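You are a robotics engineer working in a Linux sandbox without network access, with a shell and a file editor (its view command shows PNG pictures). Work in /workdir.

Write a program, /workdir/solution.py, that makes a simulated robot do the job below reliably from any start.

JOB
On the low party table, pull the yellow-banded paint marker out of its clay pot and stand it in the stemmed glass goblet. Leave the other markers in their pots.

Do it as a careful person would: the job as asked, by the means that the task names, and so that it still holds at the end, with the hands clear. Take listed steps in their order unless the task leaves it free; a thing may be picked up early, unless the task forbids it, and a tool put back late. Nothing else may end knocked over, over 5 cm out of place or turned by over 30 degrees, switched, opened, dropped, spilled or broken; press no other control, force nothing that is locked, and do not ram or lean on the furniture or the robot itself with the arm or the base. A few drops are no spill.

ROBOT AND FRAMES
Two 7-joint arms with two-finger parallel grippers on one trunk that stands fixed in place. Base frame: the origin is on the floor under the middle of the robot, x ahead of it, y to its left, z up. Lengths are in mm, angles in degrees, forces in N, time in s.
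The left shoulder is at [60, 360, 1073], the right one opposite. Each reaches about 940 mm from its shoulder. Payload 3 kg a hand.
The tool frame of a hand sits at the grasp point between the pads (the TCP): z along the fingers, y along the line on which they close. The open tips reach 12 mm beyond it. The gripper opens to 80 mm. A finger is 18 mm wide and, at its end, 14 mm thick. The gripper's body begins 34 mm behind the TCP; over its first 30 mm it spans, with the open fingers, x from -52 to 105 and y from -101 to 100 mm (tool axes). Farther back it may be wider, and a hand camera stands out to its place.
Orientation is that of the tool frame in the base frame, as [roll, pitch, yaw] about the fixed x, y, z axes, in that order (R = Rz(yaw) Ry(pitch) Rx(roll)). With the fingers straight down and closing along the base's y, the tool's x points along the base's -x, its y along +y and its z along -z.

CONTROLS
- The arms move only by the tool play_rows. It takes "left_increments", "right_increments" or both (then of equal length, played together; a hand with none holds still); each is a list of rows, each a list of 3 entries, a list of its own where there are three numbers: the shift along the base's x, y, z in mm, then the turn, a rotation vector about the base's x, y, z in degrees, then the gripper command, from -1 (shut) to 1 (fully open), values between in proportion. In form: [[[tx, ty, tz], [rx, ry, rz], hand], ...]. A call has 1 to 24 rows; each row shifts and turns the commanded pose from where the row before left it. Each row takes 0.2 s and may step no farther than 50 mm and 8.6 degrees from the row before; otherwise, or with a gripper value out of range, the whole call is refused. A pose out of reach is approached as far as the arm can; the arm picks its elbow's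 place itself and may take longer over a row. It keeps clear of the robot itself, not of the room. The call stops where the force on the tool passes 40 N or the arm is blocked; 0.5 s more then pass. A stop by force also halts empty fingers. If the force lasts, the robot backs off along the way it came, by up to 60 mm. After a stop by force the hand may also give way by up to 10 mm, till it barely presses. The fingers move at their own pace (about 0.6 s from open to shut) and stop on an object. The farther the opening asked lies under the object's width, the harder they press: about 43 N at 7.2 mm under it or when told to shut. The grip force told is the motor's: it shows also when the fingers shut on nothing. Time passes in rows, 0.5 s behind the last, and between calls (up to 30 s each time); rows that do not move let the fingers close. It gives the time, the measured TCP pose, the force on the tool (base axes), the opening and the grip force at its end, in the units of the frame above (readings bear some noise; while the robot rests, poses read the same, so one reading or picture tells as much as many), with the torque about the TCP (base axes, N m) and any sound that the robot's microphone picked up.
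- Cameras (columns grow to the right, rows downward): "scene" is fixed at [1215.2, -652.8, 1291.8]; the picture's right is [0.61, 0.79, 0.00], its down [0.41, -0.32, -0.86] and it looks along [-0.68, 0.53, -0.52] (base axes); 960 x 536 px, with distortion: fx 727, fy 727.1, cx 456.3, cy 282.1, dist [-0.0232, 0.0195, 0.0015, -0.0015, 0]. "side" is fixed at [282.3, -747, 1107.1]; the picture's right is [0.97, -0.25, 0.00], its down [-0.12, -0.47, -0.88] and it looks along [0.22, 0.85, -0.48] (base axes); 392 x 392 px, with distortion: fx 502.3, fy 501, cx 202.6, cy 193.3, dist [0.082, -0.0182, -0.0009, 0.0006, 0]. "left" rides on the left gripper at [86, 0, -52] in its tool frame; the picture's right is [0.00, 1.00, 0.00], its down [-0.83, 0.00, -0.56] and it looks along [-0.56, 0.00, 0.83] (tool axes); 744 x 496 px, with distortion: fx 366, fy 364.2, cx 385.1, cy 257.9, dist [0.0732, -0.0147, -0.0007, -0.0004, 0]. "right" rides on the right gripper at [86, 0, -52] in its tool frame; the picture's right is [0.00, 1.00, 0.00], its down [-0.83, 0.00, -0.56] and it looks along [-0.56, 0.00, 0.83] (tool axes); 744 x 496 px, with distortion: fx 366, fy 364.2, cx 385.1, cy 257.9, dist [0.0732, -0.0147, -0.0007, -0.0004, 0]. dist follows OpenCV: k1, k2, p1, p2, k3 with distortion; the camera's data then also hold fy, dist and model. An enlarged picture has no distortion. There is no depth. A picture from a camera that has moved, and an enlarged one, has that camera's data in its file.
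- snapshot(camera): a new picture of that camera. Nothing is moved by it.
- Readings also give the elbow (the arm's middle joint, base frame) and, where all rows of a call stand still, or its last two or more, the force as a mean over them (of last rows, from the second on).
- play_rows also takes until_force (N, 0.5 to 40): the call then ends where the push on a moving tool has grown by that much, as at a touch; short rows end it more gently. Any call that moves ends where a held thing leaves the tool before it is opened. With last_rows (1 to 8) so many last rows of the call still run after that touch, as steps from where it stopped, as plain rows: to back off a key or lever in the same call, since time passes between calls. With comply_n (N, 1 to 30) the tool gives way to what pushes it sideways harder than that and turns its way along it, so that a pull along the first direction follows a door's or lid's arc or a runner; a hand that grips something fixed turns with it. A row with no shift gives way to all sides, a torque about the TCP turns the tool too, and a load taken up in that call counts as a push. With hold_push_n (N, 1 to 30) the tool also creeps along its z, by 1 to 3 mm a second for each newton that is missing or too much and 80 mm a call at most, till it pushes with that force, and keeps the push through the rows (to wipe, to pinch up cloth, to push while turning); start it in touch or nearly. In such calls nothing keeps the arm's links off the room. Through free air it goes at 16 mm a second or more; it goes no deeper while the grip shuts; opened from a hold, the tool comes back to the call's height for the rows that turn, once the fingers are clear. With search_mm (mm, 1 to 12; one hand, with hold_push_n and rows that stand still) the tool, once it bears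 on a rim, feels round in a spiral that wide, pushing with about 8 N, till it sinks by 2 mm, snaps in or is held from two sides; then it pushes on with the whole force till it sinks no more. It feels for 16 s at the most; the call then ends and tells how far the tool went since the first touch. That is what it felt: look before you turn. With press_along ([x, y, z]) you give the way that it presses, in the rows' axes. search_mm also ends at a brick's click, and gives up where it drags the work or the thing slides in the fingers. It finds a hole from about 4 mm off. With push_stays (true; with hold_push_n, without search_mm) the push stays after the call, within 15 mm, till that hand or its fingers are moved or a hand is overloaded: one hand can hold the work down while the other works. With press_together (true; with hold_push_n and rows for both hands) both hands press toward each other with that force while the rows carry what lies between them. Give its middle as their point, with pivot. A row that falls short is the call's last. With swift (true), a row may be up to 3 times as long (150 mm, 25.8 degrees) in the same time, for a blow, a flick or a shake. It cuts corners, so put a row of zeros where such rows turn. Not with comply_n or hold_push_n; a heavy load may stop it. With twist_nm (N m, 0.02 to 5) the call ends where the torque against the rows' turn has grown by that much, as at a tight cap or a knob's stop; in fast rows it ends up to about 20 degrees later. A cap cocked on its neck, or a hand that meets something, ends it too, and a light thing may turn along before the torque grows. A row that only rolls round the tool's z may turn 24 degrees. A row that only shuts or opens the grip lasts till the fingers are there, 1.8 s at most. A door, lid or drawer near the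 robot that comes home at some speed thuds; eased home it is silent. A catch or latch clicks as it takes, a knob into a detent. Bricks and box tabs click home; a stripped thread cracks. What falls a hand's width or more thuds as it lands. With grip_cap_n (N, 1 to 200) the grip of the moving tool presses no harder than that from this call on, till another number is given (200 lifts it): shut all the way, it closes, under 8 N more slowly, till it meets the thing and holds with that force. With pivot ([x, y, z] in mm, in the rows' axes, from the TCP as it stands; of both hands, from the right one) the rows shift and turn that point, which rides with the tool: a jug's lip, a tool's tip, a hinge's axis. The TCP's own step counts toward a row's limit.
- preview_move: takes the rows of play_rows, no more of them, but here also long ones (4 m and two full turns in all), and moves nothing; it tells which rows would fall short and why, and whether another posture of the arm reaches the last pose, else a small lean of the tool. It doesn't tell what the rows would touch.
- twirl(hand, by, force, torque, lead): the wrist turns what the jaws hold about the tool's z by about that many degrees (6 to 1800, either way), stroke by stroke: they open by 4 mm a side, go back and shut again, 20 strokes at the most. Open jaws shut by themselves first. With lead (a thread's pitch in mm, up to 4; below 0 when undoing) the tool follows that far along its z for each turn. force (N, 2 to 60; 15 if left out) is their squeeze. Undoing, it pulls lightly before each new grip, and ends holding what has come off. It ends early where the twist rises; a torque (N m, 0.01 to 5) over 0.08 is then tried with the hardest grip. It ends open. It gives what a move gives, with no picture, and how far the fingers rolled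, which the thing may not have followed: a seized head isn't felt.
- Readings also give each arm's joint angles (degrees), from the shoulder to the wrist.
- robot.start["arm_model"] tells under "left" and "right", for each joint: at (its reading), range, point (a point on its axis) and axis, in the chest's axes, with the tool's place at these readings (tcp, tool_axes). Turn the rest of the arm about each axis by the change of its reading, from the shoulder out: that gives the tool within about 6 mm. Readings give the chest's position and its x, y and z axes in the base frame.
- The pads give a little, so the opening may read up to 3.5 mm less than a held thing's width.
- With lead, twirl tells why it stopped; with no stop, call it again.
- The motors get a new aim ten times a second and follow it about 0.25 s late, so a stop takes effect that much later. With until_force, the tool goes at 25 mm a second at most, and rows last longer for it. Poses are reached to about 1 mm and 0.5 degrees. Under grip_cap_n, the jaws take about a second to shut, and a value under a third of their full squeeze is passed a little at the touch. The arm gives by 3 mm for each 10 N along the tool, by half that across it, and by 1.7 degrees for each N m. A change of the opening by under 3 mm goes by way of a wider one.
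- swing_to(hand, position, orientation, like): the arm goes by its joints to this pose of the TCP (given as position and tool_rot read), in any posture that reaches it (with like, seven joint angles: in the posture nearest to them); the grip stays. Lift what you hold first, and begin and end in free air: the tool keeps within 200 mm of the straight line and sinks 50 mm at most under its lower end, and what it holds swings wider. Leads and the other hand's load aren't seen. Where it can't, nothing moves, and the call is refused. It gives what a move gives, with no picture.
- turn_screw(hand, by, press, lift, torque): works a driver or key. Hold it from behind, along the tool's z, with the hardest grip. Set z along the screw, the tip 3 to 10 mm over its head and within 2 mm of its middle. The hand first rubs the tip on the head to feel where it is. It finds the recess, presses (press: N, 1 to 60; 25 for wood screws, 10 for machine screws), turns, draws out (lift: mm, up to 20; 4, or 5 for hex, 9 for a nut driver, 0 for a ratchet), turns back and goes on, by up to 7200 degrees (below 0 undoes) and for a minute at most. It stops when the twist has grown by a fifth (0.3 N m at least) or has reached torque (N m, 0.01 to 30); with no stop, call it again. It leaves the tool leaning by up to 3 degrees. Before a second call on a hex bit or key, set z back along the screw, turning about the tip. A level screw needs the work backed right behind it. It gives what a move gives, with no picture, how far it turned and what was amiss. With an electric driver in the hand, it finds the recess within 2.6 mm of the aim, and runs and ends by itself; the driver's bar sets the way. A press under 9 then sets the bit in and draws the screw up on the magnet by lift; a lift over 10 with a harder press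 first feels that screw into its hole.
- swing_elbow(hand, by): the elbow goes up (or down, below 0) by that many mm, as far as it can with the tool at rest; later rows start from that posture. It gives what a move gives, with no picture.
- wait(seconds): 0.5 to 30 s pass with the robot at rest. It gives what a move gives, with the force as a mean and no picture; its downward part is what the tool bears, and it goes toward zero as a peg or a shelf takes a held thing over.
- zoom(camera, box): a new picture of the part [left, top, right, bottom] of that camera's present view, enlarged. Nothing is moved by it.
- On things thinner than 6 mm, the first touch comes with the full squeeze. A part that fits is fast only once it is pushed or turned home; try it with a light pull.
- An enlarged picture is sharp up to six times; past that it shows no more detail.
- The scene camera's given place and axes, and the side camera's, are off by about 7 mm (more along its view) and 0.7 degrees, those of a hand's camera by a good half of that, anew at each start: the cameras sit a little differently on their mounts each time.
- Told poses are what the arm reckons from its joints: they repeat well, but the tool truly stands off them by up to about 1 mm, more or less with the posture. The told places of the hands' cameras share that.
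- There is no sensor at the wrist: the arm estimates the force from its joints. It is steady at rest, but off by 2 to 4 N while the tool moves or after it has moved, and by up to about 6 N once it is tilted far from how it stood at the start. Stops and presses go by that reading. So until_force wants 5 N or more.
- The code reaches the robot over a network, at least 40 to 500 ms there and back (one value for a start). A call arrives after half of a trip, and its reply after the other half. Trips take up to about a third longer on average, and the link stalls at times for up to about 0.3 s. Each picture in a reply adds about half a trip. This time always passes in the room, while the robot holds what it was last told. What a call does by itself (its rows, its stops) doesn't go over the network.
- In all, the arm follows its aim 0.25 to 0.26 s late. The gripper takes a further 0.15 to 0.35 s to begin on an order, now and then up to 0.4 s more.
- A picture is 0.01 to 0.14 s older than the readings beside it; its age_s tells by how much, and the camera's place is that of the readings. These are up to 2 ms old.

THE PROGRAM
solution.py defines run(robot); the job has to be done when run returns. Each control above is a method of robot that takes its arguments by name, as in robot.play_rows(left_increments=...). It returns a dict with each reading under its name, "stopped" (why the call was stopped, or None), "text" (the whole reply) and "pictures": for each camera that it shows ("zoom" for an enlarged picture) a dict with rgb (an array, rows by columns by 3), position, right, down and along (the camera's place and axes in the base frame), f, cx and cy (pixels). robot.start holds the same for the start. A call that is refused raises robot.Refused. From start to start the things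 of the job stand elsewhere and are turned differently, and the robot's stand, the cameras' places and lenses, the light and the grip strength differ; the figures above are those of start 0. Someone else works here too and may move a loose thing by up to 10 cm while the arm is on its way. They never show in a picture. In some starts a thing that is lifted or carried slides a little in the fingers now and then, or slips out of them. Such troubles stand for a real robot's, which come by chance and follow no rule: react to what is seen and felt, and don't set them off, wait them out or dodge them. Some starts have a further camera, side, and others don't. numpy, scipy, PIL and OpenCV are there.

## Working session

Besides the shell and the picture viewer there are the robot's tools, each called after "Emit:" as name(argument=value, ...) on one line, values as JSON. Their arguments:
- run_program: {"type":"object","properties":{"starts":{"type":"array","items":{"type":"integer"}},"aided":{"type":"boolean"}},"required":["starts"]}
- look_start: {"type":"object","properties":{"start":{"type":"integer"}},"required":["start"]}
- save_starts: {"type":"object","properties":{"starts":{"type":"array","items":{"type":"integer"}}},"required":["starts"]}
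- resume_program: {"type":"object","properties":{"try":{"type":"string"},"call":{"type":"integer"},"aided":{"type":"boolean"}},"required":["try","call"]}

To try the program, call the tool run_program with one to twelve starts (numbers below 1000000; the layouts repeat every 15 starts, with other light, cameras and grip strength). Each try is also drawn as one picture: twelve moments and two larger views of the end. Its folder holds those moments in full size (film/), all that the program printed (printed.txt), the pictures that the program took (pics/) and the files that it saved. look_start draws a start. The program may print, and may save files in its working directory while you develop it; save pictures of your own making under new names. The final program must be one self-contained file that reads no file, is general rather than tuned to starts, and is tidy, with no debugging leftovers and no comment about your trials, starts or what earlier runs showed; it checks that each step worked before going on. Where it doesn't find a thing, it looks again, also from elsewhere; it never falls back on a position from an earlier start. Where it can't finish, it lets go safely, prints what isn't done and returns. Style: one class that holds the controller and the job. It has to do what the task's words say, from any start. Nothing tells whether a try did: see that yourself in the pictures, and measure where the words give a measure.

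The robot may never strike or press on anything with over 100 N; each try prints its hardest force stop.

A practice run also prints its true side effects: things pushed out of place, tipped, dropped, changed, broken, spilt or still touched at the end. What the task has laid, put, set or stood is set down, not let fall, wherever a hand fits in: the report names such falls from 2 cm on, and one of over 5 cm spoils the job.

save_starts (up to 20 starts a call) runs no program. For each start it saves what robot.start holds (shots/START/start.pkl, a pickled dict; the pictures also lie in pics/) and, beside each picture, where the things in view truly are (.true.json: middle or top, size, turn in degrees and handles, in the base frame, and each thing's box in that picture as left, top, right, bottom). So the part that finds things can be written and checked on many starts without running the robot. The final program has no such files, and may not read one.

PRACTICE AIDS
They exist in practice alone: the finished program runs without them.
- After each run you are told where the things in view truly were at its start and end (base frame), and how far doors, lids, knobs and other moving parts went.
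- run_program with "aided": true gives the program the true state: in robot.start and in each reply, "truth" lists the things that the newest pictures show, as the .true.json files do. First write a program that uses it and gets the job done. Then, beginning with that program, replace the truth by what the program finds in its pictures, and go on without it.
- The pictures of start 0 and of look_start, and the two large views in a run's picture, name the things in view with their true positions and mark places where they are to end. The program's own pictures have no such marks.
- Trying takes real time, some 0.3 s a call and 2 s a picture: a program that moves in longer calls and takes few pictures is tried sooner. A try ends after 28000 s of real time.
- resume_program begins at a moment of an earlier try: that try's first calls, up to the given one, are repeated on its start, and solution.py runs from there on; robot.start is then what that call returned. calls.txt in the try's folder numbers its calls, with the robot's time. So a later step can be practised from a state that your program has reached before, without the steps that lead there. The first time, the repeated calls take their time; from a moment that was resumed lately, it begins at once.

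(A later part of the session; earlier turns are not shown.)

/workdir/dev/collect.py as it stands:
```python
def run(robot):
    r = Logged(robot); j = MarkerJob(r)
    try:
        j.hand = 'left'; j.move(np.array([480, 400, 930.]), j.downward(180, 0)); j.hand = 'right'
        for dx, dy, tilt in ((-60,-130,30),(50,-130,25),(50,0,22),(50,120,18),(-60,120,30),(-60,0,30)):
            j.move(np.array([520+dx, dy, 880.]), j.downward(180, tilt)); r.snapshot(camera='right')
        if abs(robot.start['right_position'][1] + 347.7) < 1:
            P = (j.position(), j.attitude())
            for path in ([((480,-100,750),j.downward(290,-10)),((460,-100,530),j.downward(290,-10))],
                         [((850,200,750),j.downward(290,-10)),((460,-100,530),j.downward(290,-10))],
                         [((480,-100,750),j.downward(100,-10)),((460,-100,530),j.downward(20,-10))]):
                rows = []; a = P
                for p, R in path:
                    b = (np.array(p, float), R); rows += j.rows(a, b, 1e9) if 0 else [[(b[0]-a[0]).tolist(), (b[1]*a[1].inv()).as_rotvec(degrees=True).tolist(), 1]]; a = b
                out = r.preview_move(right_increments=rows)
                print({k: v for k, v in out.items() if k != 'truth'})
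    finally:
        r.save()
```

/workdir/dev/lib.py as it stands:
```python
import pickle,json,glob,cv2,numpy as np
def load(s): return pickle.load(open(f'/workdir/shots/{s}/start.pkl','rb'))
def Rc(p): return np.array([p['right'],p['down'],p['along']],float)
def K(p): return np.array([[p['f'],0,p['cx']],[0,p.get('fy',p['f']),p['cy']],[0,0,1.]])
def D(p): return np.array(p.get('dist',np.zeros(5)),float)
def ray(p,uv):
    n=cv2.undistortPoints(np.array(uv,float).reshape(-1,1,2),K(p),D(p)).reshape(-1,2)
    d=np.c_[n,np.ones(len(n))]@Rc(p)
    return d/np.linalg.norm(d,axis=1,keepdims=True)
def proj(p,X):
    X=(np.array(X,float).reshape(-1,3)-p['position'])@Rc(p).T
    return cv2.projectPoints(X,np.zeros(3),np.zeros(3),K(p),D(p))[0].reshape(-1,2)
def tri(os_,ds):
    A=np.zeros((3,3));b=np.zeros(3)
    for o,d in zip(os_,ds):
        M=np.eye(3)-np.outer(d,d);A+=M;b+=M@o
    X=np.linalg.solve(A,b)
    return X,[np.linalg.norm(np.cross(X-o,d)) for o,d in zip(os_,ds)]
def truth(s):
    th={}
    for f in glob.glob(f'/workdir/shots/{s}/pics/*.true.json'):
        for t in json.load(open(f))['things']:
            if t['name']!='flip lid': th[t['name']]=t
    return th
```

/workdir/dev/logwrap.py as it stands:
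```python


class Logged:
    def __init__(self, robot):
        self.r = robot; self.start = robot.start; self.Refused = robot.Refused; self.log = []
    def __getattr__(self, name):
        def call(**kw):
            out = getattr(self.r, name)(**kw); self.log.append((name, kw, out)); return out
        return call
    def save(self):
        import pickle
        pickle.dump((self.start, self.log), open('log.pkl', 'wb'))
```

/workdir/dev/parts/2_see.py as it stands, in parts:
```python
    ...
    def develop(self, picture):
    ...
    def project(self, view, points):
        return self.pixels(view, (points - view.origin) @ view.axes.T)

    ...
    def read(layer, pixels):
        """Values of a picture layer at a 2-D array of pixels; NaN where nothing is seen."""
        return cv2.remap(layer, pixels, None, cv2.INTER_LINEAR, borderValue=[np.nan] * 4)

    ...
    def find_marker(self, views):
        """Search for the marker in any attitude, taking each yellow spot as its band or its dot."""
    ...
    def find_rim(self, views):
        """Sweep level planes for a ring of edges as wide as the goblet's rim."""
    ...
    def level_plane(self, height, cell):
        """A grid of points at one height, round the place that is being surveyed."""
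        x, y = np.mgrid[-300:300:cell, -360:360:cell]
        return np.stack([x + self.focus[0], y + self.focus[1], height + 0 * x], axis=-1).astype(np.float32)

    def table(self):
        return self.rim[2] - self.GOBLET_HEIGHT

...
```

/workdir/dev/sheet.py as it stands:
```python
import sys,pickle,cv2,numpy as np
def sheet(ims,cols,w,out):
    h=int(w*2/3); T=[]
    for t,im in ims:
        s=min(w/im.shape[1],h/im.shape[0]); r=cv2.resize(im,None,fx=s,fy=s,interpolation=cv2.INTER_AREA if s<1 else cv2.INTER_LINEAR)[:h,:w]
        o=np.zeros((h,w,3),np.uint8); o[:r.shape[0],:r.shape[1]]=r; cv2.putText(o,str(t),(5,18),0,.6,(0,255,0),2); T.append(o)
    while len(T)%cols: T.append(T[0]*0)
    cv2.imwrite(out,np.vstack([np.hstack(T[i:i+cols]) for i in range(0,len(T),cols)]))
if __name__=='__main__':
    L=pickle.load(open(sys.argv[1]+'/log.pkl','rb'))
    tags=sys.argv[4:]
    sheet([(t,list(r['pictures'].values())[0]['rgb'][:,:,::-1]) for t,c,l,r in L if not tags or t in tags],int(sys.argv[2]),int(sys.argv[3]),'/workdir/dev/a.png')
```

Emit:
run_program(starts=[0,7,9,3], aided=true)

```text
start 0: the program ran to its end; ended at 12 s after 16 calls; force stops 0; side effects: none; picture: runs/006_start0/film.png
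truly, at the start (base frame, mm): yellow-banded paint marker middle [461.0, -115.0, 474.0], turned 89.0 degrees; glass goblet middle [587.0, 28.0, 490.0], turned -29.0 degrees; flip lid middle [473.0, 207.0, 548.0], turned to -0.0 degrees (shut 0.0, open 150.0); flip lid middle [525.0, 253.0, 548.0], turned to -0.0 degrees (shut 0.0, open 150.0); flip lid middle [490.0, 239.0, 548.0], turned to -0.0 degrees (shut 0.0, open 150.0); flip lid middle [437.0, 211.0, 548.0], turned to -0.0 degrees (shut 0.0, open 150.0); flip lid middle [524.0, 291.0, 548.0], turned to -0.0 degrees (shut 0.0, open 150.0); flip lid middle [457.0, 268.0, 548.0], turned to -0.0 degrees (shut 0.0, open 150.0); flip lid middle [429.0, 247.0, 548.0], turned to -0.0 degrees (shut 0.0, open 150.0); flip lid middle [483.0, 294.0, 548.0], turned to -0.0 degrees (shut 0.0, open 150.0); flip lid middle [400.0, 205.0, 548.0], turned to -0.0 degrees (shut 0.0, open 150.0); flip lid middle [551.0, 319.0, 548.0], turned to -0.0 degrees (shut 0.0, open 150.0); flip lid middle [510.0, 330.0, 548.0], turned to -0.0 degrees (shut 0.0, open 150.0); flip lid middle [386.0, 235.0, 548.0], turned to -0.0 degrees (shut 0.0, open 150.0); flip lid middle [398.0, 267.0, 548.0], turned to -0.0 degrees (shut 0.0, open 150.0); flip lid middle [442.0, 313.0, 548.0], turned to -0.0 degrees (shut 0.0, open 150.0)
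truly, at the end (base frame, mm): yellow-banded paint marker middle [461.0, -115.0, 474.0], turned 89.0 degrees; glass goblet middle [587.0, 28.0, 490.0], turned -29.0 degrees; carnation posy middle [408.0, 593.0, 603.0], turned 90.0 degrees; flip lid middle [471.0, 390.0, 548.0], turned to -0.0 degrees (shut 0.0, open 150.0); flip lid middle [475.0, 434.0, 548.0], turned to -0.0 degrees (shut 0.0, open 150.0); flip lid middle [501.0, 366.0, 548.0], turned to -0.0 degrees (shut 0.0, open 150.0); flip lid middle [523.0, 403.0, 548.0], turned to -0.0 degrees (shut 0.0, open 150.0); flip lid middle [433.0, 406.0, 548.0], turned to -0.0 degrees (shut 0.0, open 150.0); flip lid middle [447.0, 362.0, 548.0], turned to -0.0 degrees (shut 0.0, open 150.0); flip lid middle [442.0, 440.0, 548.0], turned to -0.0 degrees (shut 0.0, open 150.0); flip lid middle [474.0, 342.0, 548.0], turned to -0.0 degrees (shut 0.0, open 150.0); flip lid middle [416.0, 376.0, 548.0], turned to -0.0 degrees (shut 0.0, open 150.0); flip lid middle [540.0, 357.0, 548.0], turned to -0.0 degrees (shut 0.0, open 150.0); glass bud vase middle [386.0, -49.0, 526.0], turned 90.0 degrees; flip lid middle [510.0, 330.0, 548.0], turned to -0.0 degrees (shut 0.0, open 150.0); flip lid middle [409.0, 434.0, 548.0], turned to -0.0 degrees (shut 0.0, open 150.0)
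truly, parts that move: flip lid turns from 0 (shut) to 150 (open) degrees: -0 at the start, -0 to -0 on the way, -0 at the end; flip lid turns from 0 (shut) to 150 (open) degrees: -0 at the start, -0 to -0 on the way, -0 at the end; flip lid turns from 0 (shut) to 150 (open) degrees: -0 at the start, -0 to -0 on the way, -0 at the end; flip lid turns from 0 (shut) to 150 (open) degrees: -0 at the start, -0 to -0 on the way, -0 at the end; flip lid turns from 0 (shut) to 150 (open) degrees: -0 at the start, -0 to -0 on the way, -0 at the end; flip lid turns from 0 (shut) to 150 (open) degrees: -0 at the start, -0 to -0 on the way, -0 at the end; flip lid turns from 0 (shut) to 150 (open) degrees: -0 at the start, -0 to -0 on the way, -0 at the end; flip lid turns from 0 (shut) to 150 (open) degrees: -0 at the start, -0 to -0 on the way, -0 at the end
{'stopped': None, 'text': 'every row is in reach', 'every row is in reach': '', 'pictures': {}}
{'stopped': None, 'text': 'right hand would fall short: row 1, 2 (row 1: the arm is stretched; short by 219.0 mm and 54.0 degrees; another posture of the arm reaches the last pose)', 'right hand would fall short': 'row 1, 2 (row 1: the arm is stretched; short by 219.0 mm and 54.0 degrees; another posture of the arm reaches the last pose)', 'pictures': {}}
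{'stopped': None, 'text': 'right hand would fall short: row 2 (row 2: joint 7 at its end (1 is at the shoulder); short by 79.0 mm and 29.0 degrees; another posture of the arm reaches the last pose)', 'right hand would fall short': 'row 2 (row 2: joint 7 at its end (1 is at the shoulder); short by 79.0 mm and 29.0 degrees; another posture of the arm reaches the last pose)', 'pictures': {}}

start 7: the program ran to its end; ended at 13 s after 13 calls; force stops 0; side effects: none; picture: runs/006_start7/film.png
truly, at the start (base frame, mm): yellow-banded paint marker middle [511.0, -14.0, 474.0], turned 89.0 degrees; glass goblet middle [641.0, 117.0, 490.0], turned -96.0 degrees; flip lid middle [523.0, 307.0, 548.0], turned to -0.0 degrees (shut 0.0, open 150.0); flip lid middle [487.0, 311.0, 548.0], turned to -0.0 degrees (shut 0.0, open 150.0); flip lid middle [450.0, 305.0, 548.0], turned to -0.0 degrees (shut 0.0, open 150.0); flip lid middle [540.0, 339.0, 548.0], turned to -0.0 degrees (shut 0.0, open 150.0); flip lid middle [478.0, 347.0, 548.0], turned to -0.0 degrees (shut 0.0, open 150.0); flip lid middle [436.0, 336.0, 548.0], turned to -0.0 degrees (shut 0.0, open 150.0); flip lid middle [507.0, 368.0, 548.0], turned to -0.0 degrees (shut 0.0, open 150.0); flip lid middle [575.0, 353.0, 548.0], turned to -0.0 degrees (shut 0.0, open 150.0); flip lid middle [402.0, 338.0, 548.0], turned to -0.0 degrees (shut 0.0, open 150.0); flip lid middle [448.0, 368.0, 548.0], turned to -0.0 degrees (shut 0.0, open 150.0); flip lid middle [533.0, 394.0, 548.0], turned to -0.0 degrees (shut 0.0, open 150.0); flip lid middle [574.0, 391.0, 548.0], turned to -0.0 degrees (shut 0.0, open 150.0); flip lid middle [386.0, 367.0, 548.0], turned to -0.0 degrees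 (shut 0.0, open 150.0); flip lid middle [422.0, 393.0, 548.0], turned to -0.0 degrees (shut 0.0, open 150.0)
truly, at the end (base frame, mm): yellow-banded paint marker middle [511.0, -14.0, 474.0], turned 89.0 degrees; glass goblet middle [641.0, 117.0, 490.0], turned -96.0 degrees; carnation posy middle [457.0, 693.0, 603.0], turned 90.0 degrees; flip lid middle [492.0, 413.0, 548.0], turned to -0.0 degrees (shut 0.0, open 150.0); glass bud vase middle [436.0, 51.0, 526.0], turned 90.0 degrees; flip lid middle [507.0, 368.0, 548.0], turned to -0.0 degrees (shut 0.0, open 150.0); flip lid middle [446.0, 427.0, 548.0], turned to -0.0 degrees (shut 0.0, open 150.0); flip lid middle [448.0, 368.0, 548.0], turned to -0.0 degrees (shut 0.0, open 150.0); flip lid middle [478.0, 347.0, 548.0], turned to -0.0 degrees (shut 0.0, open 150.0); flip lid middle [533.0, 394.0, 548.0], turned to -0.0 degrees (shut 0.0, open 150.0); flip lid middle [422.0, 393.0, 548.0], turned to -0.0 degrees (shut 0.0, open 150.0); flip lid middle [524.0, 442.0, 548.0], turned to -0.0 degrees (shut 0.0, open 150.0); flip lid middle [497.0, 463.0, 548.0], turned to -0.0 degrees (shut 0.0, open 150.0); flip lid middle [436.0, 336.0, 548.0], turned to -0.0 degrees (shut 0.0, open 150.0); flip lid middle [466.0, 476.0, 548.0], turned to -0.0 degrees (shut 0.0, open 150.0); flip lid middle [540.0, 339.0, 548.0], turned to -0.0 degrees (shut 0.0, open 150.0)
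truly, parts that move: flip lid turns from 0 (shut) to 150 (open) degrees: -0 at the start, -0 to -0 on the way, -0 at the end; flip lid turns from 0 (shut) to 150 (open) degrees: -0 at the start, -0 to -0 on the way, -0 at the end; flip lid turns from 0 (shut) to 150 (open) degrees: -0 at the start, -0 to -0 on the way, -0 at the end; flip lid turns from 0 (shut) to 150 (open) degrees: -0 at the start, -0 to -0 on the way, -0 at the end; flip lid turns from 0 (shut) to 150 (open) degrees: -0 at the start, -0 to -0 on the way, -0 at the end; flip lid turns from 0 (shut) to 150 (open) degrees: -0 at the start, -0 to -0 on the way, -0 at the end; flip lid turns from 0 (shut) to 150 (open) degrees: -0 at the start, -0 to -0 on the way, -0 at the end; flip lid turns from 0 (shut) to 150 (open) degrees: -0 at the start, -0 to -0 on the way, -0 at the end

start 9: the program ran to its end; ended at 12 s after 13 calls; force stops 0; side effects: none; picture: runs/006_start9/film.png
truly, at the start (base frame, mm): yellow-banded paint marker middle [511.0, -114.0, 474.0], turned 89.0 degrees; glass goblet middle [643.0, 4.0, 490.0], turned 131.0 degrees; flip lid middle [523.0, 207.0, 548.0], turned to -0.0 degrees (shut 0.0, open 150.0); flip lid middle [575.0, 253.0, 548.0], turned to -0.0 degrees (shut 0.0, open 150.0); flip lid middle [540.0, 239.0, 548.0], turned to -0.0 degrees (shut 0.0, open 150.0); flip lid middle [487.0, 211.0, 548.0], turned to -0.0 degrees (shut 0.0, open 150.0); flip lid middle [574.0, 291.0, 548.0], turned to -0.0 degrees (shut 0.0, open 150.0); flip lid middle [507.0, 268.0, 548.0], turned to -0.0 degrees (shut 0.0, open 150.0); flip lid middle [479.0, 247.0, 548.0], turned to -0.0 degrees (shut 0.0, open 150.0); flip lid middle [450.0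, 205.0, 548.0], turned to -0.0 degrees (shut 0.0, open 150.0); flip lid middle [533.0, 294.0, 548.0], turned to -0.0 degrees (shut 0.0, open 150.0); flip lid middle [601.0, 319.0, 548.0], turned to -0.0 degrees (shut 0.0, open 150.0); flip lid middle [560.0, 330.0, 548.0], turned to -0.0 degrees (shut 0.0, open 150.0); flip lid middle [436.0, 236.0, 548.0], turned to -0.0 degrees (shut 0.0, open 150.0); flip lid middle [448.0, 268.0, 548.0], turned to -0.0 degrees (shut 0.0, open 150.0); flip lid middle [492.0, 313.0, 548.0], turned to -0.0 degrees (shut 0.0, open 150.0)
truly, at the end (base frame, mm): yellow-banded paint marker middle [511.0, -114.0, 474.0], turned 89.0 degrees; glass goblet middle [643.0, 4.0, 490.0], turned 131.0 degrees; carnation posy middle [457.0, 593.0, 603.0], turned 90.0 degrees; flip lid middle [483.0, 406.0, 548.0], turned to -0.0 degrees (shut 0.0, open 150.0); flip lid middle [466.0, 376.0, 548.0], turned to -0.0 degrees (shut 0.0, open 150.0); glass bud vase middle [436.0, -49.0, 526.0], turned 90.0 degrees; flip lid middle [497.0, 363.0, 548.0], turned to -0.0 degrees (shut 0.0, open 150.0); flip lid middle [458.0, 434.0, 548.0], turned to -0.0 degrees (shut 0.0, open 150.0); flip lid middle [521.0, 390.0, 548.0], turned to -0.0 degrees (shut 0.0, open 150.0); flip lid middle [492.0, 441.0, 548.0], turned to -0.0 degrees (shut 0.0, open 150.0); flip lid middle [433.0, 386.0, 548.0], turned to -0.0 degrees (shut 0.0, open 150.0); flip lid middle [428.0, 419.0, 548.0], turned to -0.0 degrees (shut 0.0, open 150.0); flip lid middle [525.0, 434.0, 548.0], turned to -0.0 degrees (shut 0.0, open 150.0); flip lid middle [524.0, 342.0, 548.0], turned to -0.0 degrees (shut 0.0, open 150.0); flip lid middle [416.0, 357.0, 548.0], turned to -0.0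 degrees (shut 0.0, open 150.0); flip lid middle [550.0, 367.0, 548.0], turned to -0.0 degrees (shut 0.0, open 150.0)
truly, parts that move: flip lid turns from 0 (shut) to 150 (open) degrees: -0 at the start, -0 to -0 on the way, -0 at the end; flip lid turns from 0 (shut) to 150 (open) degrees: -0 at the start, -0 to -0 on the way, -0 at the end; flip lid turns from 0 (shut) to 150 (open) degrees: -0 at the start, -0 to -0 on the way, -0 at the end; flip lid turns from 0 (shut) to 150 (open) degrees: -0 at the start, -0 to -0 on the way, -0 at the end; flip lid turns from 0 (shut) to 150 (open) degrees: -0 at the start, -0 to -0 on the way, -0 at the end; flip lid turns from 0 (shut) to 150 (open) degrees: -0 at the start, -0 to -0 on the way, -0 at the end; flip lid turns from 0 (shut) to 150 (open) degrees: -0 at the start, -0 to -0 on the way, -0 at the end; flip lid turns from 0 (shut) to 150 (open) degrees: -0 at the start, -0 to -0 on the way, -0 at the end

start 3: the program ran to its end; ended at 12 s after 13 calls; force stops 0; side effects: none; picture: runs/006_start3/film.png
truly, at the start (base frame, mm): yellow-banded paint marker middle [461.0, -65.0, 474.0], turned 89.0 degrees; glass goblet middle [599.0, 75.0, 490.0], turned 47.0 degrees; flip lid middle [525.0, 303.0, 548.0], turned to -0.0 degrees (shut 0.0, open 150.0); flip lid middle [524.0, 341.0, 548.0], turned to -0.0 degrees (shut 0.0, open 150.0); flip lid middle [551.0, 369.0, 548.0], turned to -0.0 degrees (shut 0.0, open 150.0); flip lid middle [490.0, 289.0, 548.0], turned to -0.0 degrees (shut 0.0, open 150.0); flip lid middle [473.0, 257.0, 548.0], turned to -0.0 degrees (shut 0.0, open 150.0); flip lid middle [483.0, 344.0, 548.0], turned to -0.0 degrees (shut 0.0, open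 150.0); flip lid middle [510.0, 380.0, 548.0], turned to -0.0 degrees (shut 0.0, open 150.0); flip lid middle [540.0, 408.0, 548.0], turned to -0.0 degrees (shut 0.0, open 150.0); flip lid middle [457.0, 318.0, 548.0], turned to -0.0 degrees (shut 0.0, open 150.0); flip lid middle [437.0, 261.0, 548.0], turned to -0.0 degrees (shut 0.0, open 150.0); flip lid middle [428.0, 297.0, 548.0], turned to -0.0 degrees (shut 0.0, open 150.0); flip lid middle [474.0, 392.0, 548.0], turned to -0.0 degrees (shut 0.0, open 150.0); flip lid middle [500.0, 417.0, 548.0], turned to -0.0 degrees (shut 0.0, open 150.0); paint bottle middle [525.0, 303.0, 497.0], turned 47.0 degrees
truly, at the end (base frame, mm): yellow-banded paint marker middle [461.0, -65.0, 474.0], turned 89.0 degrees; glass goblet middle [599.0, 75.0, 490.0], turned 47.0 degrees; carnation posy middle [407.0, 643.0, 603.0], turned 90.0 degrees; flip lid middle [474.0, 392.0, 548.0], turned to -0.0 degrees (shut 0.0, open 150.0); flip lid middle [500.0, 417.0, 548.0], turned to -0.0 degrees (shut 0.0, open 150.0); flip lid middle [510.0, 380.0, 548.0], turned to -0.0 degrees (shut 0.0, open 150.0); flip lid middle [447.0, 413.0, 548.0], turned to -0.0 degrees (shut 0.0, open 150.0); flip lid middle [471.0, 440.0, 548.0], turned to -0.0 degrees (shut 0.0, open 150.0); flip lid middle [442.0, 363.0, 548.0], turned to -0.0 degrees (shut 0.0, open 150.0); flip lid middle [483.0, 344.0, 548.0], turned to -0.0 degrees (shut 0.0, open 150.0); glass bud vase middle [386.0, 1.0, 526.0], turned 90.0 degrees; flip lid middle [540.0, 408.0, 548.0], turned to -0.0 degrees (shut 0.0, open 150.0); flip lid middle [523.0, 453.0, 548.0], turned to -0.0 degrees (shut 0.0, open 150.0); flip lid middle [416.0, 426.0, 548.0], turned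 to -0.0 degrees (shut 0.0, open 150.0); flip lid middle [524.0, 341.0, 548.0], turned to -0.0 degrees (shut 0.0, open 150.0); flip lid middle [433.0, 456.0, 548.0], turned to -0.0 degrees (shut 0.0, open 150.0)
truly, parts that move: flip lid turns from 0 (shut) to 150 (open) degrees: -0 at the start, -0 to -0 on the way, -0 at the end; flip lid turns from 0 (shut) to 150 (open) degrees: -0 at the start, -0 to -0 on the way, -0 at the end; flip lid turns from 0 (shut) to 150 (open) degrees: -0 at the start, -0 to -0 on the way, -0 at the end; flip lid turns from 0 (shut) to 150 (open) degrees: -0 at the start, -0 to -0 on the way, -0 at the end; flip lid turns from 0 (shut) to 150 (open) degrees: -0 at the start, -0 to -0 on the way, -0 at the end; flip lid turns from 0 (shut) to 150 (open) degrees: -0 at the start, -0 to -0 on the way, -0 at the end; flip lid turns from 0 (shut) to 150 (open) degrees: -0 at the start, -0 to -0 on the way, -0 at the end; flip lid turns from 0 (shut) to 150 (open) degrees: -0 at the start, -0 to -0 on the way, -0 at the end
```

```bash
cd /workdir/dev
cat > rep.py <<'EOF'
from lib import *
import time,os
def klass(extra=''):
    ns={}
    exec(''.join(open(f).read() for f in sorted(glob.glob('/workdir/dev/parts/[0-8]*.py')))+extra,ns)
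    return ns['MarkerJob']
class R:
    class Refused(Exception): pass
    def preview_move(s,**k): return {'text':'every row is in reach'}
def replay(d,J=None):
    "job, list of (index, view)"
    J=J or klass()
    start,log=pickle.load(open(d+'/log.pkl','rb')); r=R(); r.start=start; j=J(r); V=[]
    for i,(name,kw,out) in enumerate(log):
        if name=='snapshot':
            if kw['camera'] not in('left','right'): continue
            j.hand=kw['camera']; v=j.develop(out['pictures'][j.hand]); v.rgb=out['pictures'][j.hand]['rgb']; v.i=i; v.now=j.now; V.append(v)
        elif 'right_position' in out: j.now=out
    return j,V
EOF
cat > t4.py <<'EOF'
from rep import *
from scipy import ndimage
from sheet import sheet
import sys
def sweep(j,views,cell=2.0):
    H=np.arange(j.table()+12,j.table()+400,6.0); out=[]
    for h in H:
        plane=j.level_plane(h,cell)
        S=0;Q=0;N=0
        for v in views:
            c=j.read(v.colour,j.project(v,plane))
            g=np.concatenate([cv2.Sobel(c,-1,1,0,scale=1/8),cv2.Sobel(c,-1,0,1,scale=1/8)],-1)
            size=np.sqrt((g*g).sum(-1,keepdims=True)); ok=np.isfinite(size[...,0])
            g=np.nan_to_num(g/(size+0.08))
            S=S+g; Q=Q+(g*g).sum(-1); N=N+ok
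        N=N.astype(np.float32)
        agree=((S*S).sum(-1)-Q)/np.maximum(N*(N-1),1)
        en=Q/np.maximum(N,1)
        a=cv2.GaussianBlur(agree*(N>=3),(0,0),2.0); e=cv2.GaussianBlur(en,(0,0),2.0)
        out.append(np.stack([a/(e+0.05),N]))
    return H,np.array(out)
ims=[]
for d in sorted(glob.glob('/workdir/runs/006_*')):
    j,V=replay(d); t=time.time(); j.rim=j.find_rim(V); t1=time.time(); m=j.find_marker(V); t2=time.time()
    s=int(d.split('start')[1]); T=truth(s)
    H,o=sweep(j,V); C=o[:,0]
    print(s,(j.rim-T['glass goblet']['centre']).round(1),(m.top+68*m.axis-T['yellow-banded paint marker']['centre']).round(1),np.round(m.fits,2),t1-t,t2-t1,time.time()-t2)
    np.savez(f'/tmp/sw{s}.npz',H=H,o=o)
    best=C.max(0); hh=H[C.argmax(0)]
    col=cv2.applyColorMap(np.clip((hh-400)/300*255,0,255).astype(np.uint8),cv2.COLORMAP_TURBO)
    ims.append((s,(col*(best>0.5)[...,None]).astype(np.uint8)))
    ims.append((s,cv2.cvtColor(np.clip(best*255,0,255).astype(np.uint8),cv2.COLOR_GRAY2BGR)))
cv2.imwrite('a.png',np.hstack([np.vstack([ims[i][1],ims[i+1][1]]) for i in range(0,8,2)]))
EOF
python3 t4.py
```

```text
0 [-0.1  1.  88.3] [ 0.3  1.  -2.2] [0.54 0.59 0.53 0.38 0.34 0.5 ] 4.705976724624634 3.850938320159912 9.999592781066895
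3 [-1.9 -1.6 88. ] [-1.7 -1.8 -2.6] [0.56 0.61 0.53 0.39 0.39 0.5 ] 3.6269094944000244 2.541214942932129 7.291805982589722
7 [-2.  -0.8 88.7] [-0.8 -0.9 -1. ] [0.65 0.66 0.57 0.54 0.41 0.55] 2.9424550533294678 1.5579946041107178 9.330495595932007
9 [-1.1 -1.3 88. ] [-0.  -2.7 -1.2] [0.54 0.54 0.52 0.37 0.33 0.49] 3.413797378540039 3.852250099182129 8.680777549743652
```

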